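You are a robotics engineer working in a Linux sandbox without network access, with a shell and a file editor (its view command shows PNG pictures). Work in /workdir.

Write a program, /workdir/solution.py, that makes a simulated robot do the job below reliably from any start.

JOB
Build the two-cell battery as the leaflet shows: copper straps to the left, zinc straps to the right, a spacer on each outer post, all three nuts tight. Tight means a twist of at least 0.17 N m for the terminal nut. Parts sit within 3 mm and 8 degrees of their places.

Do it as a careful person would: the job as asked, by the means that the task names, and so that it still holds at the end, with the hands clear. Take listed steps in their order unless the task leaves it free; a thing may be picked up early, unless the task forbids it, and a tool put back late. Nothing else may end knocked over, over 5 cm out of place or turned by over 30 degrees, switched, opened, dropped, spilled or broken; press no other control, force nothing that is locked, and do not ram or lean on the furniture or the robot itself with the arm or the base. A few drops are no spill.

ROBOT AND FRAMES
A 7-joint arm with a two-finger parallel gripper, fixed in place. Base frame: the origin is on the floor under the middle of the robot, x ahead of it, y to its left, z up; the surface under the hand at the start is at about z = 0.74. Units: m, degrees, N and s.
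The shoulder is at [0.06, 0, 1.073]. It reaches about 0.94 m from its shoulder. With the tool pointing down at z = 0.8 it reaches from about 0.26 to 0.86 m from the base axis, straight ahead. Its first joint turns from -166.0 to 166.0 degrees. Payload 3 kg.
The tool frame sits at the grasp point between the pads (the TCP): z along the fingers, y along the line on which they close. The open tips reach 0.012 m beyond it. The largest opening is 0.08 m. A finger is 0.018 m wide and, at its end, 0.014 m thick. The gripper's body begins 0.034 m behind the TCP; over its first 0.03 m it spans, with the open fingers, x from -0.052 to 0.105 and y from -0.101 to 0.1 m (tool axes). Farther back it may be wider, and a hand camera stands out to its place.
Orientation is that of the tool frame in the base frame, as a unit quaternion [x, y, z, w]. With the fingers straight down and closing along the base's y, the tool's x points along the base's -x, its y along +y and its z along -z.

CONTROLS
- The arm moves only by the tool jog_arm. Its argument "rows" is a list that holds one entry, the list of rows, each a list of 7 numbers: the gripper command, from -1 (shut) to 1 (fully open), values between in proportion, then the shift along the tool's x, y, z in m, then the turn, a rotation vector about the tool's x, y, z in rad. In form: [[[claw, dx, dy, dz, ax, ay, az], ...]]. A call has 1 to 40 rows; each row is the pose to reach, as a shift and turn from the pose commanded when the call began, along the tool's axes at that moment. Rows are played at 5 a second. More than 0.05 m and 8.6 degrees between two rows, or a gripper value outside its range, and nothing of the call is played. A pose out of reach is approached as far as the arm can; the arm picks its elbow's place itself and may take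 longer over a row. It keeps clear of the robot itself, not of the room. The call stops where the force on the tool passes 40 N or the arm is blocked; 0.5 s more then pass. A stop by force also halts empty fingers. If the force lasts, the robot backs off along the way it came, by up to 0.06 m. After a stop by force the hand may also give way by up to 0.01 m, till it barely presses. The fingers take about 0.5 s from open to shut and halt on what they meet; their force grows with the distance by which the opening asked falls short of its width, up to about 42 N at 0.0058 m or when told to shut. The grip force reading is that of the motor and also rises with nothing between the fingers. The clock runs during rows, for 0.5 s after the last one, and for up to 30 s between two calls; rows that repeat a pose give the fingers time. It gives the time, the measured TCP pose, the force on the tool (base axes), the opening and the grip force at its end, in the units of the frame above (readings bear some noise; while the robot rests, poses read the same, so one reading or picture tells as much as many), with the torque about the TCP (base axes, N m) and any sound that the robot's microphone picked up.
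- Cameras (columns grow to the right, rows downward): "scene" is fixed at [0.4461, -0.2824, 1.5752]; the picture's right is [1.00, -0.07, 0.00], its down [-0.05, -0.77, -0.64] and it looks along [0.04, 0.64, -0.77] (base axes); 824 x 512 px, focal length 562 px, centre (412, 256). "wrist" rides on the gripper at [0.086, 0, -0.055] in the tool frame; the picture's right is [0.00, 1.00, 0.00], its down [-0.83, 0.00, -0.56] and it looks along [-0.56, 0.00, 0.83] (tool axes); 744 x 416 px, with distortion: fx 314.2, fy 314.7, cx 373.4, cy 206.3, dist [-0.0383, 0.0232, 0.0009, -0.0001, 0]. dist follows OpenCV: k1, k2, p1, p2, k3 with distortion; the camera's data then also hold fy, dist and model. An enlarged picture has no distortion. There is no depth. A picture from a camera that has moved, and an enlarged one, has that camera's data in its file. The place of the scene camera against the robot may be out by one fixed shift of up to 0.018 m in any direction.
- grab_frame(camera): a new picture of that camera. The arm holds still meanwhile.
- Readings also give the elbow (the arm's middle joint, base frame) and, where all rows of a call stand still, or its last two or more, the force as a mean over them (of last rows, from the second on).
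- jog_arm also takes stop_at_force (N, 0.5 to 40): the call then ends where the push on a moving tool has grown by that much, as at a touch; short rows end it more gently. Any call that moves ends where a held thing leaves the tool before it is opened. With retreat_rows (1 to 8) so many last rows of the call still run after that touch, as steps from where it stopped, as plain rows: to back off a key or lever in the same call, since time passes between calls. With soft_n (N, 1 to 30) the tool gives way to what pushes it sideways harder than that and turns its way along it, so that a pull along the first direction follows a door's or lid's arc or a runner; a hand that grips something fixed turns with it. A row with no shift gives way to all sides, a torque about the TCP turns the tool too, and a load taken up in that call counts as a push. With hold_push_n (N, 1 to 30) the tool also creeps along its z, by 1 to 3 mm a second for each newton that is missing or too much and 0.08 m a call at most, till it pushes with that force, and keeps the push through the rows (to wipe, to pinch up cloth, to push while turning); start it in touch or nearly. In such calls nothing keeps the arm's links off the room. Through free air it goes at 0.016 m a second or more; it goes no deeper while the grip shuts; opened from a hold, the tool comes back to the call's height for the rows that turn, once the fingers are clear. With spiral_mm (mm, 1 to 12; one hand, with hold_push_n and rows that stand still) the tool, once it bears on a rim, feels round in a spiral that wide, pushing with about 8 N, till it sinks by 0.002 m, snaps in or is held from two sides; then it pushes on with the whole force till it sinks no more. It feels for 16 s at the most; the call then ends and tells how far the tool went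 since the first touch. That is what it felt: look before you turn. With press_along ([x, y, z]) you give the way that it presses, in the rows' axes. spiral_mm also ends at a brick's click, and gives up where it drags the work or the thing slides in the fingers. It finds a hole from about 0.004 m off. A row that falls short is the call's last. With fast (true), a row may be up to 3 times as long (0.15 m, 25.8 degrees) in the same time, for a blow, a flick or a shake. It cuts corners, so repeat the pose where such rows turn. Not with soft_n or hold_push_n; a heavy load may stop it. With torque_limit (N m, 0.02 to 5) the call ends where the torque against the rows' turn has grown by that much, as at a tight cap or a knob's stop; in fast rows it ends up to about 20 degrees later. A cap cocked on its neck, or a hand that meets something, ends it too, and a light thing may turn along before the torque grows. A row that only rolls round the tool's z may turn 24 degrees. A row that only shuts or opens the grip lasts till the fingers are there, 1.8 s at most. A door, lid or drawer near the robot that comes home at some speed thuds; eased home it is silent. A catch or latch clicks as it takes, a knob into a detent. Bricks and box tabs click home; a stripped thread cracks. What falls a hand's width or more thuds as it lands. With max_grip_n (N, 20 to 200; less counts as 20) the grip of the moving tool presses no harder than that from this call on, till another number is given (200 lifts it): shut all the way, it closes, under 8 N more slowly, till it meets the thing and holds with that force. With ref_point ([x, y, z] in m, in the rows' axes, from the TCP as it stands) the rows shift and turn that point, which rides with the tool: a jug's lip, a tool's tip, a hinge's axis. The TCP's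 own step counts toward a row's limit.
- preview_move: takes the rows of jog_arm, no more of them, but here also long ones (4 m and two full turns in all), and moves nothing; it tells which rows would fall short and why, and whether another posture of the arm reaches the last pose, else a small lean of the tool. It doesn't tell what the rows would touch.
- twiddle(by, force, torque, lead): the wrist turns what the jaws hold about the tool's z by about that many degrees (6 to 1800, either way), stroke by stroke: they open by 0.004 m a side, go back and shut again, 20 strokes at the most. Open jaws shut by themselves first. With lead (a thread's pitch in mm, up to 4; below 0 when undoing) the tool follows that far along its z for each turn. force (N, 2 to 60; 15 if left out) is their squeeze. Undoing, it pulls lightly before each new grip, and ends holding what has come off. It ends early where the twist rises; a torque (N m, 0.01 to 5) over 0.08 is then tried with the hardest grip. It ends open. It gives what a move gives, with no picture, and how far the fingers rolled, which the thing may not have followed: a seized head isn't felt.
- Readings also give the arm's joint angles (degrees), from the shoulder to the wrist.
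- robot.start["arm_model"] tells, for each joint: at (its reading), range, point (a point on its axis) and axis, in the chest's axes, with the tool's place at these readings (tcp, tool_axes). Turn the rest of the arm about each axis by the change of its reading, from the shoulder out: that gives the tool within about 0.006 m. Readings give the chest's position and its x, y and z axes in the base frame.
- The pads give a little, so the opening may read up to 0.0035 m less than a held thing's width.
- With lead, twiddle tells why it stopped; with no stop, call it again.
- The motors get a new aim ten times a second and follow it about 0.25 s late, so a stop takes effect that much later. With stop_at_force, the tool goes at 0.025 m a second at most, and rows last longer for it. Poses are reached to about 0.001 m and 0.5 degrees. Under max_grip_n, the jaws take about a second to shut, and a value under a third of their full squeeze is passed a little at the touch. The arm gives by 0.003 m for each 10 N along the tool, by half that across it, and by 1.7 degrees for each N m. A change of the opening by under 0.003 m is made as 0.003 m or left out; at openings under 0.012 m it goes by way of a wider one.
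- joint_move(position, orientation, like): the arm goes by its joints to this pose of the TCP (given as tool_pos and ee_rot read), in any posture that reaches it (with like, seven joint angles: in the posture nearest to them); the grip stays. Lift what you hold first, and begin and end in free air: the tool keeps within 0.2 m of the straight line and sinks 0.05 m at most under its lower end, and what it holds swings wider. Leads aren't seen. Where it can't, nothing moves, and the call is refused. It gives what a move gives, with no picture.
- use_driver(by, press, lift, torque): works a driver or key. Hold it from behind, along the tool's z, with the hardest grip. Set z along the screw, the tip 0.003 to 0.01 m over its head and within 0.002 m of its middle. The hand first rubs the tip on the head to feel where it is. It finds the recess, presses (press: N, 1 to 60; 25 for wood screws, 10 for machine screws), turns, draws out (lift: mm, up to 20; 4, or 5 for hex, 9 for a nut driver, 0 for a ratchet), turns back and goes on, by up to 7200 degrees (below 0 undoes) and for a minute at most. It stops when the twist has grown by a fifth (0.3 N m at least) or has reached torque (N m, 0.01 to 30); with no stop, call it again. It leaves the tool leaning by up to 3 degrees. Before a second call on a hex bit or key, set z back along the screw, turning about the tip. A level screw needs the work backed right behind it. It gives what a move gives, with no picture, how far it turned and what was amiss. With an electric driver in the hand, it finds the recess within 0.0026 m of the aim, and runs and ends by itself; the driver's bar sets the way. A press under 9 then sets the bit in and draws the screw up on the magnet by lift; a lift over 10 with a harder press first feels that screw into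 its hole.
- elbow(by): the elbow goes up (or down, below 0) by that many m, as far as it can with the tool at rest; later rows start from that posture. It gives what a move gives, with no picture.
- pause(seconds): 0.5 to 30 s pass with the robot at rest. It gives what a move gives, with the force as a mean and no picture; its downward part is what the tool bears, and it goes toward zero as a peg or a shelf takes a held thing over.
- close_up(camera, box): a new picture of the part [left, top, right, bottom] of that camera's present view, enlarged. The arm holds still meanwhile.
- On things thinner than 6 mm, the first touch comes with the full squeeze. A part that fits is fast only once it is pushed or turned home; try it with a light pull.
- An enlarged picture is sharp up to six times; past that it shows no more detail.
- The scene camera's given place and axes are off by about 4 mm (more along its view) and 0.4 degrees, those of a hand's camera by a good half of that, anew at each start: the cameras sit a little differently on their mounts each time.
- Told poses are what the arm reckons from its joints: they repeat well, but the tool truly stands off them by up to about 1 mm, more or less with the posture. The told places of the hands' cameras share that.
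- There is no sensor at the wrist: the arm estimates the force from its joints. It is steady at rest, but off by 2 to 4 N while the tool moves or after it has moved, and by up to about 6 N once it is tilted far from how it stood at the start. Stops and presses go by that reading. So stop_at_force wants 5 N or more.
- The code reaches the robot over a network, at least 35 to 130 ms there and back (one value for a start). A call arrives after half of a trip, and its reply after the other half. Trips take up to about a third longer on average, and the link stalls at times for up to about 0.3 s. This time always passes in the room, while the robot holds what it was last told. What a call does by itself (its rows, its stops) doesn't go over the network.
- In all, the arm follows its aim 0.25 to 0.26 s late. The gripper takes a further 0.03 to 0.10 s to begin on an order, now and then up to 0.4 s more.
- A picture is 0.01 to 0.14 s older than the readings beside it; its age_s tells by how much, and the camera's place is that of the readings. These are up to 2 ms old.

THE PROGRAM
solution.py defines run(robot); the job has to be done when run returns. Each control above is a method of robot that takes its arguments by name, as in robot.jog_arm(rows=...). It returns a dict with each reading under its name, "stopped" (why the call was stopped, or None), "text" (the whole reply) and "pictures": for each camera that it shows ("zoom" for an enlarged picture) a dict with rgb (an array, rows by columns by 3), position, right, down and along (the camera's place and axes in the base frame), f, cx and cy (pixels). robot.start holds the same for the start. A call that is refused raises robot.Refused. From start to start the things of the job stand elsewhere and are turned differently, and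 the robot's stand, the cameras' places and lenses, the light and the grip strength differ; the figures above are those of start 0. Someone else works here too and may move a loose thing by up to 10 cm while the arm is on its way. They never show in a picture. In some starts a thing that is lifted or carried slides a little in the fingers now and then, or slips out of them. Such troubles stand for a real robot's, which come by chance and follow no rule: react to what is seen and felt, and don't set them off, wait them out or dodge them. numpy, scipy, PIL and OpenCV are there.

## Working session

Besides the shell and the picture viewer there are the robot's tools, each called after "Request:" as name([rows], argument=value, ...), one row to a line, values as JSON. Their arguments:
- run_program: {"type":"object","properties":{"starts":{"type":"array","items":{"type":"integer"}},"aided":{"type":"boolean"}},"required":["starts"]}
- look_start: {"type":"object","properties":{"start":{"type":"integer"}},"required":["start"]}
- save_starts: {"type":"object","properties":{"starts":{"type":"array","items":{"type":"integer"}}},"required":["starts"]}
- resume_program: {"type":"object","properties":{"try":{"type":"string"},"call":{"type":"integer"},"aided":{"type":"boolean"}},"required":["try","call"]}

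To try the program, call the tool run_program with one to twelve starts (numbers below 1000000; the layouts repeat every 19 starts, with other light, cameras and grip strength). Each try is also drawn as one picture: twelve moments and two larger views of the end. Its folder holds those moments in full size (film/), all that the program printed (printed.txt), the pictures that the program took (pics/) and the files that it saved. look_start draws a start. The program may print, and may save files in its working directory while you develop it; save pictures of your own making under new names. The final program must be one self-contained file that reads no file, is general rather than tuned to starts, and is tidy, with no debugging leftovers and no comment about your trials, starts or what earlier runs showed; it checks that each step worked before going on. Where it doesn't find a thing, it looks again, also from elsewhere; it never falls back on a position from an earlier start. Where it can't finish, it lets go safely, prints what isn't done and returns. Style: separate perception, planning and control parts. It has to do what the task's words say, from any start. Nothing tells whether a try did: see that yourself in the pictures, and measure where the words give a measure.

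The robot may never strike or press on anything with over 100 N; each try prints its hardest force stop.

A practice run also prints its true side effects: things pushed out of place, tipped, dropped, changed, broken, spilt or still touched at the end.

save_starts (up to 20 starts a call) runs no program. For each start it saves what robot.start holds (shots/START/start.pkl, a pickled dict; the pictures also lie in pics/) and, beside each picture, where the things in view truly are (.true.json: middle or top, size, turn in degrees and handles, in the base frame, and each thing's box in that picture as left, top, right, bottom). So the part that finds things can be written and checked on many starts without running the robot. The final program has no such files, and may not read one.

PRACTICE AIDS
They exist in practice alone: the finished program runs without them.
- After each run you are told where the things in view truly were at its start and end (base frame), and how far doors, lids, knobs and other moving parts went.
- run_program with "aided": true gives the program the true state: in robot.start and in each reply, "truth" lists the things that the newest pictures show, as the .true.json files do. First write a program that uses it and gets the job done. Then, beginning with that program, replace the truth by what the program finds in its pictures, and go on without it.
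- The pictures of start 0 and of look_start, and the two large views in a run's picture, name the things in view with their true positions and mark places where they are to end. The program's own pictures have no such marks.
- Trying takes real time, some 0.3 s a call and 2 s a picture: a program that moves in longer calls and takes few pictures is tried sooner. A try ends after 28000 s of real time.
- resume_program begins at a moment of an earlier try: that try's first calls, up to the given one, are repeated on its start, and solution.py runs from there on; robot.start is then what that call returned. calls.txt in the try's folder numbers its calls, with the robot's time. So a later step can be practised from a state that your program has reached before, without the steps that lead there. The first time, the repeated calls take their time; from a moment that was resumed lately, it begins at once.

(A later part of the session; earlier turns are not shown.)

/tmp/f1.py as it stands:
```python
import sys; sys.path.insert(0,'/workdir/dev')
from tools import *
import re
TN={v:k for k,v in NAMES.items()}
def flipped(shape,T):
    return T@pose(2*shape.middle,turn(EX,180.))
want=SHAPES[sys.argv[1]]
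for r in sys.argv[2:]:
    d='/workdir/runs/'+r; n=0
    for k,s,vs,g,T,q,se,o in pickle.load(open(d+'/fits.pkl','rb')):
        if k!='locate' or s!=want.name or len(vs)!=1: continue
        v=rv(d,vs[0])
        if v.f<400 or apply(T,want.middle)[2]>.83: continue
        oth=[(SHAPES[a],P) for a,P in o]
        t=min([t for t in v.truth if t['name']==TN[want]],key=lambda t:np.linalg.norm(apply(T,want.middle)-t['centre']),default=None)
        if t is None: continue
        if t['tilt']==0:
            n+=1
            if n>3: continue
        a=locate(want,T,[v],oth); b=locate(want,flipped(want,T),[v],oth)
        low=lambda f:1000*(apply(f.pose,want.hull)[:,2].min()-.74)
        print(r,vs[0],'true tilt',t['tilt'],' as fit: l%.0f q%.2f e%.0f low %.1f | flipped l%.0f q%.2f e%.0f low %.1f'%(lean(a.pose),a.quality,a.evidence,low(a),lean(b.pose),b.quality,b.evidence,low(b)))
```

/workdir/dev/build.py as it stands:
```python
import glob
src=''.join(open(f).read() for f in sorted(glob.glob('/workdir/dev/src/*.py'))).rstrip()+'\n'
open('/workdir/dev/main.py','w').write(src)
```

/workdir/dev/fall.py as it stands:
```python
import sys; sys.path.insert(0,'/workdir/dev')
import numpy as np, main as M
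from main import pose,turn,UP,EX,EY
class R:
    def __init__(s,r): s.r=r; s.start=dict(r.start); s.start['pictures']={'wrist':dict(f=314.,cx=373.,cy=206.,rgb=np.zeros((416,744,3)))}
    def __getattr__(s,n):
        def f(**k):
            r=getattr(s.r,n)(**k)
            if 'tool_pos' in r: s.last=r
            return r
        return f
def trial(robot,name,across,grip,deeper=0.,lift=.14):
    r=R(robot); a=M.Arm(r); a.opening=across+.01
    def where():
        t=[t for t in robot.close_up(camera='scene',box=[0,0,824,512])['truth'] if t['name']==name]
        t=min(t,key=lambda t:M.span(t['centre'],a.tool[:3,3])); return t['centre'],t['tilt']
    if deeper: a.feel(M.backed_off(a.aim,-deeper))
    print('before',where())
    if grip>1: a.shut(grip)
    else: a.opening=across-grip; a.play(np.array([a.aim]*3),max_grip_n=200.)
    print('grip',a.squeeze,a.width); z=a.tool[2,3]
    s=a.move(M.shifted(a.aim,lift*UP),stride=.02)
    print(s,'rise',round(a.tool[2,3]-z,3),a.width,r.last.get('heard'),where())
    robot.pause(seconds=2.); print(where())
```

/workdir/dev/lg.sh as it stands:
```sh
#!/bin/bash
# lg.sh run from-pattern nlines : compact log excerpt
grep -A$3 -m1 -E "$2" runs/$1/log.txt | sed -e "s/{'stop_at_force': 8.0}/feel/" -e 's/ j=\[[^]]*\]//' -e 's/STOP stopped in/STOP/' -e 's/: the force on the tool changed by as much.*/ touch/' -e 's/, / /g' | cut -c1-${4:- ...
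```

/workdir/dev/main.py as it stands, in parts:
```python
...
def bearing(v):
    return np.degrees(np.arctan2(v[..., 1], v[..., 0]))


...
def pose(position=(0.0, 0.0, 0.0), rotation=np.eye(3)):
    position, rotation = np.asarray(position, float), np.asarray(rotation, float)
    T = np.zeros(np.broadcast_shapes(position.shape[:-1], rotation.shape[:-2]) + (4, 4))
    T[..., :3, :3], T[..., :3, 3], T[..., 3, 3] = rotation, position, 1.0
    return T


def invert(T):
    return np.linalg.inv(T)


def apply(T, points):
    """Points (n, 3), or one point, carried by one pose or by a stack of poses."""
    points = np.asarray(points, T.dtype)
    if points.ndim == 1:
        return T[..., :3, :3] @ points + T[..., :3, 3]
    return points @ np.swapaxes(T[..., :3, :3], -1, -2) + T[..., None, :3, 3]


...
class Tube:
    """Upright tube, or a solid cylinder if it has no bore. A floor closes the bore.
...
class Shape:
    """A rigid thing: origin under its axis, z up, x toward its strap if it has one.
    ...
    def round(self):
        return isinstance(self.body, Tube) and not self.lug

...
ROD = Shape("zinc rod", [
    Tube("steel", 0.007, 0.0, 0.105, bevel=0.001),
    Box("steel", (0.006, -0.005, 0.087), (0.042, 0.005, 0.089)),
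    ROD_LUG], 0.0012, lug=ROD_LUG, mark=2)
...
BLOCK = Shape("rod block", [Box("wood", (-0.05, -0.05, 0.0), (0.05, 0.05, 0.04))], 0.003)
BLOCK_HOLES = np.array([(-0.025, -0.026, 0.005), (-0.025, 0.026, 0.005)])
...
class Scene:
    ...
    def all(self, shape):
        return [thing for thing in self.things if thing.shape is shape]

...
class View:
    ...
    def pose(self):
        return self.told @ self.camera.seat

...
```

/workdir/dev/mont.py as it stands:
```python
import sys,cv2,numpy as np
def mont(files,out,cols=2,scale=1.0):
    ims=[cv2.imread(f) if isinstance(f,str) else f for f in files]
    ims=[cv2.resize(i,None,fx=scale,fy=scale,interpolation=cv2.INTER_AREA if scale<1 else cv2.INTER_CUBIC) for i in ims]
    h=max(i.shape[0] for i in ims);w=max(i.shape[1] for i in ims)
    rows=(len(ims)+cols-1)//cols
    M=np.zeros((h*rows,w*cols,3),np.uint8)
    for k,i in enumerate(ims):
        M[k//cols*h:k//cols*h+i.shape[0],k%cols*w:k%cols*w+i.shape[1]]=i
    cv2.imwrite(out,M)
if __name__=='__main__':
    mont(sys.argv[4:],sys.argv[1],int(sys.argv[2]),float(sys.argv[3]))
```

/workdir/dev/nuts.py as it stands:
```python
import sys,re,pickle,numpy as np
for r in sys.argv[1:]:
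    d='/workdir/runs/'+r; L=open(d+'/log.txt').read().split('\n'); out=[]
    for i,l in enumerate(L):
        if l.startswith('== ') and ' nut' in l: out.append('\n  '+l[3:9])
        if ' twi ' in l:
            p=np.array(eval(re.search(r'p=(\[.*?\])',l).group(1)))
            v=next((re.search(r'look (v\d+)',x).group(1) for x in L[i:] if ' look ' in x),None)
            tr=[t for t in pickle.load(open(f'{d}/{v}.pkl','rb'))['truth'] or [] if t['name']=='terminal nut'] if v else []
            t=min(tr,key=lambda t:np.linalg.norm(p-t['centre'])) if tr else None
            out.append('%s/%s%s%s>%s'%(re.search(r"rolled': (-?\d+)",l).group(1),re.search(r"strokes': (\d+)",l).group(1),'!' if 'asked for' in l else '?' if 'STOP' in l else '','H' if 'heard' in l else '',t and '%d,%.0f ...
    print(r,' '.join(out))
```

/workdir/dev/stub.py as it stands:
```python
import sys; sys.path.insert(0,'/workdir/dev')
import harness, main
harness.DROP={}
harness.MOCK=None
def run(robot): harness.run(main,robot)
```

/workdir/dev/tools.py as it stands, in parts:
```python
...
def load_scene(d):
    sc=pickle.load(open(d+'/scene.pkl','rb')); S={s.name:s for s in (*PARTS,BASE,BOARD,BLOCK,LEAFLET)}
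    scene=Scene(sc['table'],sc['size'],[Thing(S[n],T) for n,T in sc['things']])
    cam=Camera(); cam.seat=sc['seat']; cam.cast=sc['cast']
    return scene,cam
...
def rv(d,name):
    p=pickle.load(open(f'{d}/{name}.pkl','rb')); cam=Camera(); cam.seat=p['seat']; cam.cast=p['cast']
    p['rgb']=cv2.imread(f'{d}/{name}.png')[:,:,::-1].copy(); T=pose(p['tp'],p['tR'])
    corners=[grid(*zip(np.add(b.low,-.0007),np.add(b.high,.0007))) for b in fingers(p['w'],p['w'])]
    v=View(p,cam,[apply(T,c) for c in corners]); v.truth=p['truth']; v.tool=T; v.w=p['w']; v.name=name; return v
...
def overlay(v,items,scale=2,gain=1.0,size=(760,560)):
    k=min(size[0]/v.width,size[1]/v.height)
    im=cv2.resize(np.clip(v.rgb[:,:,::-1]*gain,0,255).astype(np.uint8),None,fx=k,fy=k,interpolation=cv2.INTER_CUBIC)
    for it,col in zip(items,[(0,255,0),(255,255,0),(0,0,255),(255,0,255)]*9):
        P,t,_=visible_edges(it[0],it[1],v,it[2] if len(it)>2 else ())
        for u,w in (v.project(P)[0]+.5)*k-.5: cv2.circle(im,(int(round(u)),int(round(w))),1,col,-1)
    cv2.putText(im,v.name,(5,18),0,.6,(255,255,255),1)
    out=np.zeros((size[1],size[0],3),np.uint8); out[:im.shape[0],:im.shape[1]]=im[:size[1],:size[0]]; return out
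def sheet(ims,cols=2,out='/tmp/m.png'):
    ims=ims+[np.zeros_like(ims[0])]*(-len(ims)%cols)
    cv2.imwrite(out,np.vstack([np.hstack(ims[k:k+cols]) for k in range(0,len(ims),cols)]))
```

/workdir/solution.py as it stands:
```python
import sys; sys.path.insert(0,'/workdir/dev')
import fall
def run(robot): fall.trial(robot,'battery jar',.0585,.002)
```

```bash
cd /workdir; rm dev/fall.py; cp dev/stub.py solution.py
ls runs/017_start49/scene* runs/017_start42/scene*; grep -n -B3 "no clear way" runs/017_start49/log.txt | cut -c1-200 | head -12; grep -E "^==" runs/017_start49/log.txt | cut -c1-150; grep -E "^==|!!" runs/013_start47/log.txt | head -20 | cut -c1-120; grep -A8 "^== right zinc" runs/017_start45/log.txt | grep look;  grep -A3 "^== right zinc" runs/017_start52/log.txt | grep look
```

```text
runs/017_start42/scene.pkl
runs/017_start42/scene_100.pkl
runs/017_start42/scene_106.pkl
runs/017_start42/scene_112.pkl
runs/017_start42/scene_118.pkl
runs/017_start42/scene_124.pkl
runs/017_start42/scene_130.pkl
runs/017_start42/scene_136.pkl
runs/017_start42/scene_142.pkl
runs/017_start42/scene_148.pkl
runs/017_start42/scene_154.pkl
runs/017_start42/scene_36.pkl
runs/017_start42/scene_48.pkl
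runs/017_start42/scene_63.pkl
runs/017_start42/scene_82.pkl
runs/017_start42/scene_94.pkl
runs/017_start49/scene.pkl
runs/017_start49/scene_100.pkl
runs/017_start49/scene_129.pkl
runs/017_start49/scene_158.pkl
runs/017_start49/scene_160.pkl
runs/017_start49/scene_162.pkl
runs/017_start49/scene_164.pkl
runs/017_start49/scene_166.pkl
runs/017_start49/scene_168.pkl
runs/017_start49/scene_170.pkl
runs/017_start49/scene_172.pkl
runs/017_start49/scene_71.pkl
276-#158 look v045 f=655
277-  locate jar q0.77 s1.00 moved [-0.7 -0.2 -0.1] rot [-0.   0.1 -0. ] lean 0.1 TRUTH d=[0.2 -1.3 -0.1] tilt 0
278-== left jar direct cost 2.1 depth 0.0180 off 0.0030 tilt 0/0 roll -24/55 r 0.57 at [0.625 0.093 0.74 ]  [real 615 cpu 92 s 1030 MB]
279:!! left jar: there is no clear way
280-#159 jog n=1  t=419 p=[0.623, 0.0915, 0.8462] F=[0.8, -0.7, -1.0] M=-0.04 g=0 w=0.0800 j=[-11, 26, 20, 122, -15, 36, -31]  
281-#160 jog n=10 {'stop_at_force': 8.0} t=422 p=[0.6236, 0.0913, 0.8765] F=[-0.6, 0.5, -0.1] M=-0.08 g=0 w=0.0800 j=[-12, 22, 21, 122, -13, 39, -33]  
282-== left jar direct cost 2.1 depth 0.0180 off 0.0030 tilt 0/0 roll -24/55 r 0.57 at [0.625 0.093 0.74 ]  [real 624 cpu 96 s 1030 MB]
283:!! left jar: there is no clear way
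284-#161 jog n=1  t=427 p=[0.6236, 0.0913, 0.8764] F=[-0.7, 0.5, -0.1] M=-0.08 g=0 w=0.0800 j=[-12, 22, 21, 122, -13, 39, -33]  
285-#162 jog n=10 {'stop_at_force': 8.0} t=429 p=[0.6233, 0.0913, 0.9057] F=[-0.1, -0.5, 0.2] M=-0.02 g=0 w=0.0800 j=[-12, 19, 22, 122, -11, 42, -34]  
286-== left jar direct cost 2.1 depth 0.0180 off 0.0030 tilt 0/0 roll -24/55 r 0.57 at [0.625 0.093 0.74 ]  [real 634 cpu 100 s 1030 MB]
287:!! left jar: there is no clear way
== left jar direct cost 2.4 depth 0.0180 off 0.0060 tilt 0/0 roll 41/55 r 0.52 at [0.288 0.474 0.74 ]  [real 110 cpu 31 s 418 MB]
== left jar direct cost 4.8 depth 0.0116 off 0.0027 tilt 24/10 roll 126/115 r 0.61 at [0.455 0.487 0.766]  [real 296 cpu 58 s 448 MB]
== left jar direct cost 5.6 depth 0.0091 off 0.0003 tilt 11/10 roll -78/70 r 0.63 at [0.457 0.49  0.767]  [real 412 cpu 78 s 1030 MB]
== left jar direct cost 2.1 depth 0.0180 off 0.0030 tilt 0/0 roll 52/55 r 0.62 at [0.131 0.623 0.739]  [real 519 cpu 86 s 1030 MB]
== left jar direct cost 2.1 depth 0.0180 off 0.0030 tilt 0/0 roll -24/55 r 0.57 at [0.625 0.093 0.74 ]  [real 615 cpu 92 s 1030 MB]
== left jar direct cost 2.1 depth 0.0180 off 0.0030 tilt 0/0 roll -24/55 r 0.57 at [0.625 0.093 0.74 ]  [real 624 cpu 96 s 1030 MB]
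== left jar direct cost 2.1 depth 0.0180 off 0.0030 tilt 0/0 roll -24/55 r 0.57 at [0.625 0.093 0.74 ]  [real 634 cpu 100 s 1030 MB]
== left jar direct cost 2.1 depth 0.0180 off 0.0030 tilt 0/0 roll -24/55 r 0.57 at [0.625 0.093 0.74 ]  [real 643 cpu 105 s 1030 MB]
== left jar direct cost 2.1 depth 0.0180 off 0.0030 tilt 0/0 roll -24/55 r 0.57 at [0.625 0.093 0.74 ]  [real 652 cpu 109 s 1030 MB]
== left jar direct cost 2.1 depth 0.0180 off 0.0030 tilt 0/0 roll -24/55 r 0.57 at [0.625 0.093 0.74 ]  [real 663 cpu 114 s 1030 MB]
== left jar direct cost 2.1 depth 0.0180 off 0.0030 tilt 0/0 roll -24/55 r 0.57 at [0.625 0.093 0.74 ]  [real 672 cpu 118 s 1030 MB]
== left jar direct cost 2.1 depth 0.0180 off 0.0030 tilt 0/0 roll -24/55 r 0.57 at [0.625 0.093 0.74 ]  [real 680 cpu 122 s 1030 MB]
== left jar direct cost 2.1 depth 0.0180 off 0.0030 tilt 0/0 roll 46/124 r 0.51 at [0.199 0.488 0.74 ]  [real 183 cpu 48
== right jar direct cost 2.4 depth 0.0180 off 0.0030 tilt 0/0 roll 69/132 r 0.71 at [0.505 0.554 0.74 ]  [real 276 cpu 5
== left copper sleeve direct cost 1.8 depth 0.0130 off 0.0000 tilt 0/0 roll -78/-42 r 0.65 at [0.316 0.602 0.739]  [real
!! left copper sleeve: the part does not go down
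== left copper sleeve direct cost 1.4 depth 0.0130 off 0.0000 tilt 0/0 roll 15/-72 r 0.48 at [0.303 0.416 0.741]  [real 
!! left copper sleeve: the part slipped out of the fingers
== left copper sleeve direct cost 1.4 depth 0.0130 off 0.0000 tilt 0/0 roll 14/-72 r 0.48 at [0.304 0.416 0.74 ]  [real 
== right copper sleeve direct cost 4.1 depth 0.0116 off 0.0003 tilt 10/10 roll -84/-63 r 0.71 at [0.597 0.462 0.74 ]  [r
== left porous pot direct cost 1.7 depth 0.0105 off 0.0000 tilt 0/0 roll 39/93 r 0.62 at [0.642 0.229 0.741]  [real 703 
== right porous pot direct cost 2.2 depth 0.0080 off 0.0000 tilt 0/0 roll 11/102 r 0.71 at [0.654 0.395 0.741]  [real 79
== left spacer direct cost 1.6 depth 0.0035 off 0.0000 tilt 0/0 roll 68/44 r 0.53 at [0.553 0.197 0.756]  [real 870 cpu 
== right spacer direct cost 1.6 depth 0.0035 off 0.0000 tilt 0/0 roll 43/47 r 0.55 at [0.59  0.163 0.756]  [real 928 cpu
== left zinc rod direct cost 0.2 depth 0.0180 off 0.0000 tilt 0/0 roll 114/93 r 0.75 at [0.762 0.274 0.745]  [real 1014 
!! left zinc rod: the part slipped out of the fingers
== left zinc rod direct cost 0.2 depth 0.0180 off 0.0000 tilt 3/0 roll 94/93 r 0.63 at [0.532 0.42  0.761]  [real 1055 c
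!! left zinc rod: the zinc rod is not where it should be
== left zinc rod direct cost 0.2 depth 0.0180 off 0.0000 tilt 0/0 roll 113/93 r 0.75 at [0.762 0.274 0.745]  [real 1128 
== right zinc rod direct cost 1.0 depth 0.0166 off 0.0003 tilt 10/10 roll 112/102 r 0.80 at [0.799 0.311 0.745]  [real 1
== left nut direct cost 0.5 depth 0.0130 off 0.0000 tilt 0/0 roll 42/44 r 0.49 at [0.476 0.268 0.748]  [real 1259 cpu 10
== middle nut direct cost 0.3 depth 0.0105 off 0.0000 tilt 0/0 roll 26/83 r 0.43 at [0.418 0.238 0.74 ]  [real 1530 cpu 
#177 look v042 f=629
#177 look v042 f=659
#195 look v046 f=628
```

```bash
cd /workdir; dev/lg.sh 013_start47 "^== left copper" 42 150 | grep -v "locate [a-z]* .*q0.[6-9].*TRUTH d.*tilt 0$" | head -48; python - <<'E'
import sys; sys.path.insert(0,'/workdir/dev')
from tools import *
ims=[]
for r,n in (('017_start45','v042'),('017_start52','v042')):
    d='/workdir/runs/'+r; v=rv(d,n); sc,_=load_scene(d); B=sc.all(BLOCK)[0].pose
    H=Shape('h',[Tube('x',.0085,.0399,.04,x=0)],.001)
    ims.append(overlay(v,[(H,B@pose(np.r_[h[:2],0])) for h in BLOCK_HOLES]+[(BLOCK,B)]))
    print([apply(invert(B),t.pose[:3,3]).round(4) for t in sc.all(ROD)],[bearing((invert(B)@t.pose)[:3,0]).round() for t in sc.all(ROD)])
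sheet(ims)
E
```

```text
== left copper sleeve direct cost 1.8 depth 0.0130 off 0.0000 tilt 0/0 roll -78/-42 r 0.65 at [0.316 0.602 0.739]  [real 346 cpu 54 s 363 MB]
#59 jog n=24  t=158 p=[0.4022 0.5244 0.8921] F=[-2.7 -0.2 0.7] w=0.0797  
#60 jog n=14  t=161 p=[0.3164 0.6018 0.8631] F=[-1.4 -0.6 0.9] w=0.0797  
#61 look v016 f=691
  locate copper sleeve q0.86 s0.87 moved [-0.6 -0.8 1.0] rot [-0.2  0.4 -0.3] lean 0.2 TRUTH d=[0.9 0.9 0.5] tilt 0 dyaw 0.2
  NOT SEATED left copper sleeve [282.2 21.8 -16.2] lean 0.2 yaw -11.7
#62 jog n=3  t=163 p=[0.3157 0.6014 0.8642] F=[-1.1 -1.0 0.5] w=0.0608  
#63 jog n=14 feel t=166 p=[0.3153 0.6015 0.8093] F=[-1.8 -0.8 0.6] w=0.0578  
#64 jog n=1 {'max_grip_n': 22.0} t=168 p=[0.3154 0.6015 0.8095] F=[-1.2 -0.7 0.2] w=0.0485  
#65 jog n=22  t=173 p=[0.5306 0.4159 0.9481] F=[-3.6 -1.0 0.7] w=0.0485  
#66 look v017 f=487
  locate_held copper sleeve q0.79 s0.73 moved [-0.8 0.8 0.1] rot [-0.1 -0.1  0.7] lean 0.5 TRUTH d=[0.3 0.9 0.4] tilt 1 dyaw 0.6
#67 jog n=2  t=174 p=[0.5309 0.4159 0.9487] F=[-3.9 -1.5 0.5] w=0.0485  
#68 jog n=2  t=175 p=[0.5309 0.4159 0.9487] F=[-3.8 -1.4 0.5] w=0.0485  
#69 jog n=2  t=176 p=[0.5308 0.4159 0.9487] F=[-3.8 -1.4 0.5] w=0.0485  
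#70 jog n=21 feel t=181 p=[0.5308 0.4163 0.8603] F=[-1.2 -1.6 1.0] w=0.0485  
#71 look v018 f=487
  locate_held copper sleeve q0.68 s0.72 moved [0.1 -0.2 -0.1] rot [-0.  -0.1  0.1] lean 0.2 TRUTH d=[0.9 1.0 0.3] tilt 0 dyaw 0.8
  fit_shape post q0.80 s0.69 moved [-0.3 -0.1 -0.4] rot [-0. -0.  0.] lean 0.1 
#72 jog n=6  t=183 p=[0.5305 0.4155 0.8467] F=[-1.5 -0.7 0.2] w=0.0485  
#73 jog n=2  t=184 p=[0.5304 0.4164 0.8466] F=[-1.8 -1.3 -0.1] w=0.0485  
#74 jog n=2  t=185 p=[0.5303 0.4164 0.8473] F=[-2.2 -1.0 -0.1] w=0.0485  
#75 jog n=26 feel t=188 p=[0.5305 0.4163 0.8412] F=[-2.5 -2.3 0.0] w=0.0485 STOP row 13 touch
#76 jog n=14  t=191 p=[0.5299 0.4164 0.9489] F=[-1.0 -1.0 -0.2] w=0.0485  
#77 look v019 f=487
  locate_held copper sleeve q0.78 s0.72 moved [-1.0 0.0 0.3] rot [ 0.7 -1.3  0.6] lean 1.9 TRUTH d=[0.0 -0.0 0.7] tilt 2 dyaw 0.8
#78 jog n=2  t=193 p=[0.5313 0.4168 0.9486] F=[-2.4 -1.5 -0.3] w=0.0485  
#79 jog n=2  t=194 p=[0.5306 0.4161 0.9494] F=[-2.1 -1.1 -0.3] w=0.0485  
#80 jog n=2  t=195 p=[0.5309 0.4166 0.949] F=[-2.1 -1.0 -0.1] w=0.0485  
#81 jog n=21 feel t=199 p=[0.5312 0.4167 0.86] F=[-3.0 -1.5 -0.7] w=0.0485  
#82 look v020 f=475
  locate_held copper sleeve q0.68 s0.72 moved [0.2 0.1 -0.4] rot [ 0.  -0.1  0. ] lean 0.1 TRUTH d=[0.5 0.4 -0.1] tilt 0 dyaw 0.6
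  fit_shape post q0.79 s0.68 moved [-0.3 -0.2 -0.4] rot [-0. -0. -0.] lean 0.1 
#83 jog n=6  t=202 p=[0.5304 0.4163 0.8466] F=[-1.5 -0.4 -1.0] w=0.0485  
#84 jog n=2  t=202 p=[0.5304 0.4163 0.8468] F=[-1.4 -0.4 -1.0] w=0.0485  
#85 jog n=26 feel t=206 p=[0.5301 0.4162 0.8407] F=[-0.6 -2.7 -0.6] w=0.0485 STOP row 12 touch
#86 jog n=14  t=209 p=[0.5303 0.4169 0.95] F=[-2.9 0.7 -1.8] w=0.0485  
#87 look v021 f=477
  locate_held copper sleeve q0.77 s0.71 moved [-1.1 0.6 0.3] rot [ 0.9 -1.4  0.5] lean 1.8 TRUTH d=[0.6 0.9 0.6] tilt 2 dyaw 0.4
#88 jog n=2  t=210 p=[0.5306 0.4172 0.9493] F=[-3.1 0.7 -0.5] w=0.0485  
#89 jog n=2  t=211 p=[0.5309 0.4153 0.9489] F=[-2.8 1.1 -0.8] w=0.0485  
#90 jog n=2  t=212 p=[0.5306 0.417 0.9486] F=[-2.5 -0.1 -1.4] w=0.0485  
#91 jog n=21 feel t=217 p=[0.5312 0.4157 0.8605] F=[-2.9 -0.7 0.1] w=0.0485  
[array([ 0.0261, -0.0253,  0.0048]), array([-0.0259, -0.0253,  0.005 ])] [np.float64(90.0), np.float64(90.0)]
[array([-0.0251, -0.0261,  0.005 ]), array([-0.0253,  0.0257,  0.0051])] [np.float64(0.0), np.float64(-0.0)]
```

View /tmp/m.png

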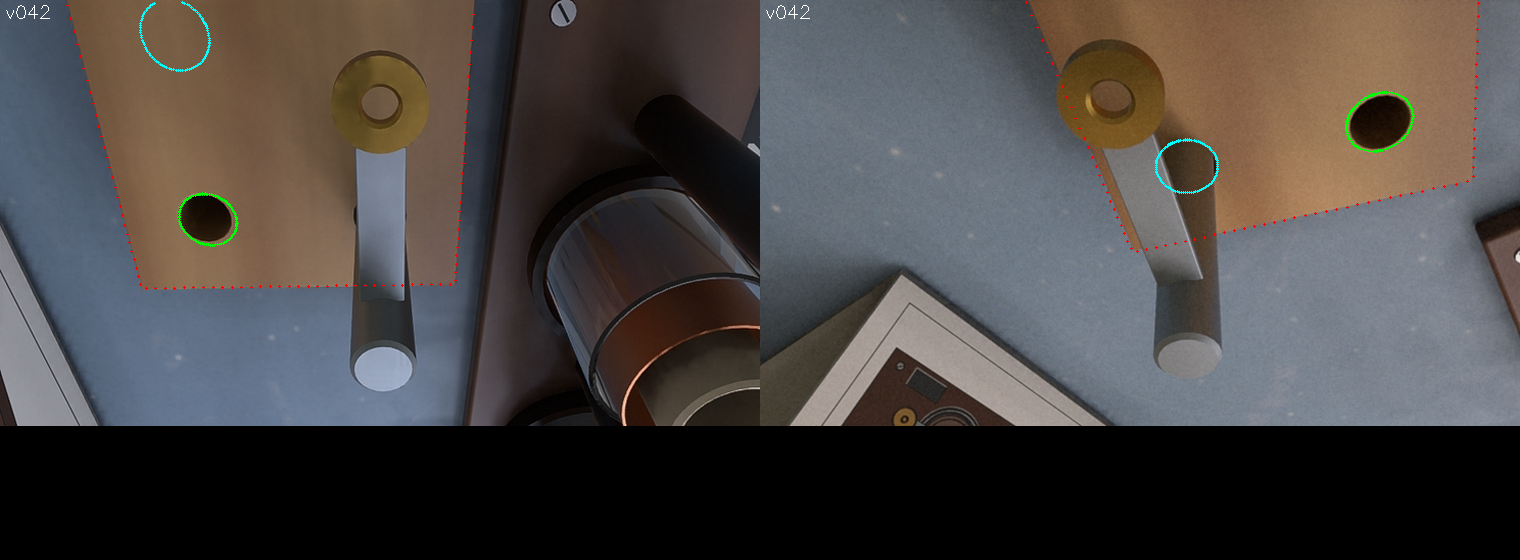

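```bash
cd /workdir/runs; python /tmp/f1.py nut 013_* 014_start4 014_start8 017_start45 017_start52 017_start55 2>&1 | cut -c5-140; python /tmp/f1.py "porous pot" 013_start38 013_start47 014_start3 014_start4 014_start8 017_start45 2>&1 | cut -c5-140; cd ..; python dev/nuts.py 017_start45 017_start52 017_start55; grep -h -m1 "max_grip_n': 32" runs/017_start{45,52,55}/log.txt | grep -o "g=[0-9]*"
```

```text
start38 v051 true tilt 0  as fit: l0 q0.82 e142 low 0.0 | flipped l180 q0.51 e17 low 3.8
start38 v058 true tilt 0  as fit: l0 q0.78 e128 low 0.1 | flipped l180 q0.50 e10 low 3.9
start38 v070 true tilt 0  as fit: l0 q0.80 e132 low 0.2 | flipped l180 q0.51 e15 low 3.9
start39 v046 true tilt 0  as fit: l0 q0.82 e140 low 0.6 | flipped l180 q0.52 e19 low 4.3
start39 v052 true tilt 14  as fit: l14 q0.86 e153 low 0.6 | flipped l159 q0.45 e-14 low -4.7
start39 v053 true tilt 0  as fit: l0 q0.80 e135 low 0.4 | flipped l180 q0.52 e18 low 4.0
start39 v059 true tilt 14  as fit: l15 q0.84 e139 low 0.5 | flipped l165 q0.52 e20 low 3.0
start43 v051 true tilt 28  as fit: l28 q0.81 e139 low 0.5 | flipped l152 q0.50 e8 low 2.3
start43 v059 true tilt 0  as fit: l0 q0.76 e118 low 0.3 | flipped l180 q0.47 e-5 low 4.2
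start43 v068 true tilt 0  as fit: l0 q0.79 e130 low 0.4 | flipped l180 q0.50 e11 low 4.3
start47 v072 true tilt 0  as fit: l0 q0.80 e137 low 8.1 | flipped l180 q0.51 e14 low 12.0
start47 v078 true tilt 0  as fit: l0 q0.81 e140 low 0.1 | flipped l180 q0.52 e19 low 3.9
start47 v084 true tilt 90  as fit: l9 q0.46 e-9 low 0.7 | flipped l171 q0.33 e-70 low 3.7
start47 v087 true tilt 90  as fit: l90 q0.77 e137 low 0.1 | flipped l91 q0.62 e61 low 0.1
start47 v089 true tilt 90  as fit: l90 q0.77 e137 low 0.1 | flipped l90 q0.59 e49 low 0.3
start47 v090 true tilt 90  as fit: l90 q0.89 e147 low 1.0 | flipped l90 q0.71 e80 low 1.2
start50 v050 true tilt 0  as fit: l0 q0.83 e149 low 0.9 | flipped l180 q0.53 e25 low 4.8
start50 v056 true tilt 0  as fit: l0 q0.84 e153 low 1.5 | flipped l180 q0.55 e32 low 5.4
start50 v062 true tilt 0  as fit: l0 q0.77 e123 low 1.1 | flipped l180 q0.48 e2 low 5.0
start56 v051 true tilt 0  as fit: l0 q0.79 e129 low 0.5 | flipped l180 q0.49 e5 low 4.4
start56 v058 true tilt 0  as fit: l0 q0.80 e134 low 8.9 | flipped l180 q0.51 e13 low 12.7
start56 v065 true tilt 0  as fit: l0 q0.81 e147 low 0.9 | flipped l180 q0.52 e18 low 5.1
start4 v064 true tilt 0  as fit: l0 q0.78 e126 low -0.1 | flipped l180 q0.49 e4 low 3.7
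start4 v080 true tilt 0  as fit: l0 q0.78 e130 low -0.0 | flipped l180 q0.49 e6 low 3.9
start4 v083 true tilt 0  as fit: l0 q0.85 e156 low 0.3 | flipped l180 q0.55 e33 low 4.3
start4 v087 true tilt 180  as fit: l0 q0.63 e65 low 4.6 | flipped l180 q0.70 e111 low 8.6
start4 v088 true tilt 180  as fit: l0 q0.56 e33 low 4.1 | flipped l180 q0.64 e82 low 8.1
start4 v091 true tilt 180  as fit: l0 q0.60 e50 low -3.6 | flipped l180 q0.68 e102 low 0.2
start4 v092 true tilt 180  as fit: l0 q0.61 e56 low -3.7 | flipped l180 q0.69 e104 low 0.2
start4 v095 true tilt 180  as fit: l0 q0.60 e53 low -3.7 | flipped l180 q0.68 e101 low -0.0
start4 v096 true tilt 180  as fit: l0 q0.61 e54 low -4.4 | flipped l180 q0.69 e104 low -0.4
start4 v099 true tilt 180  as fit: l0 q0.61 e55 low -3.6 | flipped l179 q0.70 e110 low 0.1
start4 v100 true tilt 180  as fit: l0 q0.60 e49 low -4.0 | flipped l180 q0.69 e106 low -0.1
start4 v103 true tilt 180  as fit: l0 q0.60 e49 low -3.6 | flipped l180 q0.69 e103 low 0.2
start4 v104 true tilt 180  as fit: l0 q0.61 e54 low -4.0 | flipped l180 q0.69 e102 low -0.1
start4 v107 true tilt 180  as fit: l0 q0.61 e55 low -3.7 | flipped l180 q0.70 e107 low 0.1
start4 v108 true tilt 180  as fit: l0 q0.60 e53 low -3.7 | flipped l180 q0.69 e104 low 0.1
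start4 v111 true tilt 180  as fit: l0 q0.60 e50 low -3.6 | flipped l180 q0.69 e103 low 0.1
start4 v112 true tilt 180  as fit: l0 q0.59 e48 low -3.6 | flipped l180 q0.68 e100 low 0.2
start4 v115 true tilt 180  as fit: l0 q0.65 e73 low -3.4 | flipped l180 q0.68 e102 low 0.3
start4 v116 true tilt 180  as fit: l0 q0.60 e51 low -3.9 | flipped l180 q0.69 e103 low -0.0
start4 v119 true tilt 180  as fit: l0 q0.60 e50 low -3.6 | flipped l180 q0.70 e107 low 0.1
start4 v120 true tilt 180  as fit: l0 q0.61 e55 low -3.7 | flipped l180 q0.69 e107 low 0.1
start4 v123 true tilt 180  as fit: l0 q0.59 e47 low -3.4 | flipped l180 q0.69 e105 low 0.3
start4 v124 true tilt 180  as fit: l0 q0.60 e50 low -3.4 | flipped l180 q0.69 e105 low 0.4
start4 v133 true tilt 180  as fit: l0 q0.60 e51 low -3.5 | flipped l180 q0.70 e107 low 0.3
start8 v061 true tilt 0  as fit: l0 q0.69 e89 low 0.1 | flipped l179 q0.42 e-28 low 3.8
start8 v064 true tilt 0  as fit: l0 q0.65 e74 low 0.2 | flipped l180 q0.41 e-36 low 3.8
start8 v119 true tilt 0  as fit: l0 q0.70 e94 low 0.1 | flipped l180 q0.44 e-21 low 3.9
start8 v122 true tilt 180  as fit: l0 q0.44 e-16 low 4.9 | flipped l180 q0.53 e22 low 8.2
start8 v143 true tilt 180  as fit: l0 q0.46 e-9 low 4.5 | flipped l180 q0.53 e24 low 8.2
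start8 v146 true tilt 180  as fit: l0 q0.47 e-6 low 4.6 | flipped l180 q0.54 e30 low 8.3
start8 v157 true tilt 90  as fit: l56 q0.27 e-88 low 8.1 | flipped l145 q0.23 e-131 low 10.1
start45 v046 true tilt 0  as fit: l0 q0.81 e140 low -0.0 | flipped l180 q0.51 e14 low 3.8
start45 v053 true tilt 0  as fit: l0 q0.80 e136 low 8.0 | flipped l180 q0.51 e13 low 11.7
start45 v061 true tilt 0  as fit: l0 q0.86 e167 low -0.1 | flipped l180 q0.55 e33 low 4.1
start52 v050 true tilt 0  as fit: l0 q0.81 e141 low 0.3 | flipped l179 q0.52 e21 low 4.3
start52 v057 true tilt 0  as fit: l0 q0.82 e145 low 0.1 | flipped l179 q0.52 e21 low 4.0
start52 v064 true tilt 0  as fit: l0 q0.82 e146 low 0.4 | flipped l179 q0.53 e25 low 4.4
start55 v049 true tilt 0  as fit: l0 q0.81 e138 low 0.1 | flipped l180 q0.51 e15 low 4.0
start55 v056 true tilt 0  as fit: l0 q0.79 e129 low 8.3 | flipped l180 q0.50 e12 low 12.0
start55 v063 true tilt 0  as fit: l0 q0.83 e160 low 0.3 | flipped l177 q0.47 e-6 low 1.8
start38 v027 true tilt 0  as fit: l0 q0.92 e144 low -0.0 | flipped l180 q0.91 e104 low 0.1
start38 v029 true tilt 0  as fit: l0 q0.92 e103 low 16.4 | flipped l180 q0.89 e61 low 16.4
start38 v030 true tilt 0  as fit: l0 q0.88 e131 low -0.1 | flipped l180 q0.86 e92 low -0.0
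start47 v036 true tilt 0  as fit: l0 q0.95 e152 low 0.1 | flipped l180 q0.94 e111 low 0.2
start47 v038 true tilt 0  as fit: l0 q0.95 e110 low 16.1 | flipped l180 q0.93 e68 low 16.1
start47 v039 true tilt 0  as fit: l0 q0.96 e155 low 0.1 | flipped l180 q0.95 e114 low 0.1
start3 v033 true tilt 0  as fit: l0 q0.90 e135 low -0.2 | flipped l180 q0.88 e97 low -0.1
start3 v035 true tilt 0  as fit: l0 q0.93 e105 low 16.3 | flipped l180 q0.90 e63 low 16.3
start3 v036 true tilt 0  as fit: l0 q0.90 e138 low -0.1 | flipped l180 q0.88 e98 low -0.1
start4 v030 true tilt 0  as fit: l0 q0.90 e136 low 0.3 | flipped l180 q0.88 e97 low 0.4
start4 v033 true tilt 0  as fit: l0 q0.90 e138 low 0.1 | flipped l180 q0.88 e97 low 0.2
start4 v035 true tilt 0  as fit: l0 q0.91 e100 low 16.5 | flipped l180 q0.91 e63 low 16.7
start8 v030 true tilt 0  as fit: l0 q0.78 e97 low 0.1 | flipped l179 q0.75 e66 low 0.2
start8 v033 true tilt 0  as fit: l0 q0.75 e87 low 0.4 | flipped l179 q0.71 e55 low 0.5
start8 v035 true tilt 0  as fit: l0 q0.86 e86 low 16.7 | flipped l180 q0.84 e52 low 16.9
start45 v024 true tilt 0  as fit: l0 q0.94 e149 low -0.2 | flipped l180 q0.92 e107 low -0.1
start45 v026 true tilt 0  as fit: l0 q0.96 e112 low 16.1 | flipped l180 q0.94 e70 low 16.1
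start45 v027 true tilt 0  as fit: l0 q0.95 e153 low -0.1 | flipped l180 q0.94 e113 low -0.0
017_start45 
  left n 1160/7>853,4 1009/8!>850,68 2/2!>850,54 
  middle 1160/7>853,154 1044/8!>850,-138 443/10>850,-153 23/2!>850,-156 
  right  1160/7>853,-75 1020/8!>850,-7 18/2!>850,-21
017_start52 
  left n 1140/7>853,-174 1029/8!>850,-124 244/4!>850,-143 
  middle 1150/7>853,69 1025/9!>850,127 434/5!>850,105 
  right  1150/7>853,-165 1025/9!>850,-109 295/6!>850,-130
017_start55 
  left n 1150/7>853,-168 999/8!>850,-103 441/10!>850,-123 
  middle 1150/7>853,161 999/9!>850,-137 694/8!>850,-158 
  right  1150/7>853,131 1027/8!>850,-170 256/6!>850,174
g=34
g=29
g=26
```

```bash
cd /workdir; sed -n '/^def run/,$p' runs/015_start4/solution.py; tail -n +41 runs/015_start4/log.txt | cut -c1-150 | head -30; python dev/nuts.py 014_start4 014_start3 014_start8 013_start38 013_start39 013_start43 013_start50 013_start56 013_start47; grep -E "WRENCH| twi " runs/014_start4/log.txt | cut -c1-30 | head; head -3 runs/015_start4/calls.txt; grep -n "repeat\|resum" runs/015_start4/calls.txt | head -3
```

```text
def run(robot):
    sys.stdout=open('log.txt','w',buffering=1)
    r=R(robot); a=M.Arm(r); a.opening=.033
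    def yaw():
        t=[t for t in robot.close_up(camera='wrist',box=[330,300,420,416])['truth'] if t['name']=='terminal nut' and t['centre'][2]>.8]
        return t and t[0]['yaw']
    a.wind_to(-100); print('yaw',yaw())
    a.twiddle(985.,.15); print(r.last['text'][:600]); a.wind_to(-150); print('yaw',yaw())
    for i in range(26):
        a.shut(200.); m0=a.twist; g=r.last['grip_force']; j=a.wrist
        a.play(a.aim@M.pose(rotation=M.turn(M.UP,[.5,1,1.5,2,2.5]))); m1=a.twist; j1=a.wrist
        a.open(.033); m2=a.twist
        print(i,'g %.0f M %.2f %.2f %.2f borne %.2f  j7 %.1f %.1f %.1f'%(g,m0,m1,m2,m1-m2,j,j1,a.wrist),'yaw',yaw())
    a.wind_to(-150)
    for t in (.15,.18,.2,.22,.24,.26,.3):
        a.twiddle(120.,t); rolled=r.last['text']; a.wind_to(-150)
        print('twiddle',t,rolled[:80].replace('\n',' '),rolled[-70:].replace('\n',' '),'yaw',yaw())
    for i in range(12):
        a.shut(200.); m0=a.twist; g=r.last['grip_force']; j=a.wrist
        s=a.play(a.aim@M.pose(rotation=M.turn(M.UP,np.arange(1,21)*.5)),torque_limit=.12+.02*i); m1=a.twist; j1=a.wrist
        a.open(.033); m2=a.twist
        print('limit %.2f'%(.12+.02*i),'M %.2f %.2f %.2f borne %.2f  j7 %.1f %.1f %.1f'%(m0,m1,m2,m1-m2,j,j1,a.wrist),'yaw',yaw(),s)
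25 g 35 M -0.01 0.12 0.08 borne 0.04  j7 -79.5 -77.5 -77.0 yaw 27.0
twiddle 0.15 t: 923.7 tool_pos: [0.492, 0.5221, 0.87] ee_rot: [0.997, -0.081, 0.001, -0.008]  .0728] chest axes: [[1.0, 0.0, 0.0], [0.0, 1.0, 0.0], [0
twiddle 0.18 t: 944.4 tool_pos: [0.4926, 0.5232, 0.8695] ee_rot: [0.738, -0.674, -0.007, -0.0 .0728] chest axes: [[1.0, 0.0, 0.0], [0.0, 1.0, 0.0], [0
twiddle 0.2 t: 960.1 tool_pos: [0.4926, 0.5213, 0.8694] ee_rot: [0.708, -0.706, -0.007, -0.0 .0728] chest axes: [[1.0, 0.0, 0.0], [0.0, 1.0, 0.0], [0.
twiddle 0.22 t: 976.1 tool_pos: [0.4928, 0.5218, 0.8693] ee_rot: [-0.706, 0.708, 0.007, 0.007 .0728] chest axes: [[1.0, 0.0, 0.0], [0.0, 1.0, 0.0], [0
twiddle 0.24 t: 992.2 tool_pos: [0.4928, 0.522, 0.8693] ee_rot: [-0.705, 0.709, 0.006, 0.007] .0728] chest axes: [[1.0, 0.0, 0.0], [0.0, 1.0, 0.0], [0
twiddle 0.26 t: 1009.3 tool_pos: [0.4924, 0.5221, 0.8691] ee_rot: [-0.705, 0.709, 0.007, 0.00 .0728] chest axes: [[1.0, 0.0, 0.0], [0.0, 1.0, 0.0], [0
twiddle 0.3 t: 1024.8 tool_pos: [0.4928, 0.522, 0.8693] ee_rot: [0.707, -0.707, -0.006, -0.0 .0728] chest axes: [[1.0, 0.0, 0.0], [0.0, 1.0, 0.0], [0.
limit 0.12 M 0.17 0.16 0.18 borne -0.02  j7 -139.5 -139.3 -139.3 yaw 23.0 stopped in row 2: the torque grew by the amount asked; the commanded pose is
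limit 0.14 M 0.25 0.18 0.19 borne -0.01  j7 -139.3 -139.1 -139.1 yaw 23.0 stopped in row 3: the torque grew by the amount asked; the commanded pose is
limit 0.16 M 0.13 0.19 0.17 borne 0.02  j7 -139.1 -138.9 -138.9 yaw 23.0 stopped in row 3: the torque grew by the amount asked; the commanded pose is 
limit 0.18 M 0.13 0.15 0.16 borne -0.01  j7 -139.0 -139.0 -139.0 yaw 23.0 stopped in row 3: the torque grew by the amount asked; the commanded pose is
limit 0.20 M 0.18 0.05 0.09 borne -0.04  j7 -139.0 -138.8 -138.8 yaw 23.0 stopped in row 3: the torque grew by the amount asked; the commanded pose is
limit 0.22 M 0.14 0.00 0.07 borne -0.07  j7 -138.8 -138.2 -138.2 yaw 22.0 stopped in row 4: the torque grew by the amount asked; the commanded pose is
limit 0.24 M 0.14 0.08 0.04 borne 0.04  j7 -138.3 -137.9 -137.9 yaw 22.0 stopped in row 3: the torque grew by the amount asked; the commanded pose is 
limit 0.26 M 0.15 0.22 0.14 borne 0.08  j7 -137.9 -133.3 -133.3 yaw 21.0 stopped in row 11: the torque grew by the amount asked; the commanded pose is
limit 0.28 M 0.16 0.00 -0.06 borne 0.06  j7 -133.3 -124.2 -124.2 yaw 21.0 None
limit 0.30 M -0.05 0.13 -0.03 borne 0.16  j7 -124.2 -115.1 -114.6 yaw 20.0 None
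limit 0.32 M -0.08 0.17 0.09 borne 0.08  j7 -114.6 -105.9 -105.5 yaw 19.0 None
limit 0.34 M 0.05 0.25 0.02 borne 0.23  j7 -105.4 -97.0 -96.5 yaw 18.0 None
014_start4 
  left n 1150/7>853,-28 1024/8!>850,35 2/2!>850,26 2/2!>850,18 2/2!>850,14 
  left n 17/2!>850,10 
  middle 
  middle 
  right  
  right  
  right  
  right  
  right  
  right  
  right  
  right  
  right  
  right  
  right  
  right 
014_start3 
  left n 1160/7>853,-83 1009/8!>850,-11 2/2!>850,-22 2/2!>850,-26 2/2!>850,-29 
  left n 2/2!>850,-32 2/2!>850,-32 17/2!>850,-34 17/2!>850,-35 0/2!>850,-37 
  middle 
  right 
014_start8 
  left n 
  left n 1160/7>853,109 1023/8!>850,179 2/2!>850,175 2/2!>850,173 2/2!>850,170 
  left n 2/2!>850,169 16/2!>850,168 31/2!>850,166 17/2!>850,165 36/2!>850,164 
  left n 37/2!>850,164 106/3!>850,163 53/2!>850,162 64/3!>850,161 36/2!>850,161 
  left n 79/3!>850,160 263/9?>850,160 85/3!>850,159 2/2!>850,159 2/2!>850,159 
  left n 0/2!>850,158 1/2!>850,158 266/5!>850,158 189/4!>850,158 
  middle 
  middle 
  middle 
  middle 
  middle
013_start38 
  left n 1160/7>853,-41 1160/7>850,26 682/6!>850,19 
  middle 1160/7>853,40 1127/8>850,96 1160/7>850,93 980/6>850,90 1160/7>850,89 
  middle 800/7>850,87 520/5!>850,86 
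  right  1150/7>853,162 1150/7>850,-141 926/7>850,-144 675/6!>850,-148
013_start39 
  left n 1150/7>853,-33 1025/8!>850,24 
  middle 
  middle 1150/7>853,154 1052/8!>850,-159 
  right  1150/7>853,-11 1150/7>850,48 467/5!>850,42
013_start43 
  left n 1130/7>853,-174 1140/7>850,-135 960/6>850,-141 842/7!>850,-144 
  middle 1140/7>853,160 1140/7>850,-158 1140/8>850,-165 960/6>850,-168 562/8!>850,-169 
  right  1130/7>853,-172 1085/8!>850,-135
013_start50 
  left n 1140/7>853,-162 1067/8!>850,-116 
  middle 1150/7>853,-116 1062/8!>850,-68 
  right  1150/7>853,125 1026/8!>850,179
013_start56 
  left n 1150/7>853,-150 1150/7>850,-92 931/9!>850,-99 
  middle 1150/7>853,130 1150/7>850,-175 332/4!>850,-178 
  right  1140/7>853,36 1053/8!>850,80
013_start47 
  left n 1150/7>853,-96 1053/8!>850,-45 
  middle 1150/7>853,-50 1061/8!>850,3 
  right  
  right  
  right  1150/7>853,90 1092/8>850,138 873/8!>850,134
#284 twi n=0 {'by': 1800.0, 'f
#292 twi n=0 {'by': 1800.0, 'f
  WRENCH 0.17
#315 twi n=0 {'by': 1800.0, 'f
  WRENCH 0.04
#359 twi n=0 {'by': 1800.0, 'f
  WRENCH 0.16
#403 twi n=0 {'by': 1800.0, 'f
  WRENCH 0.13
#449 twi n=0 {'by': 1800.0, 'f
1 2.9 s jog_arm
2 3.0 s close_up
3 7.0 s jog_arm
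```

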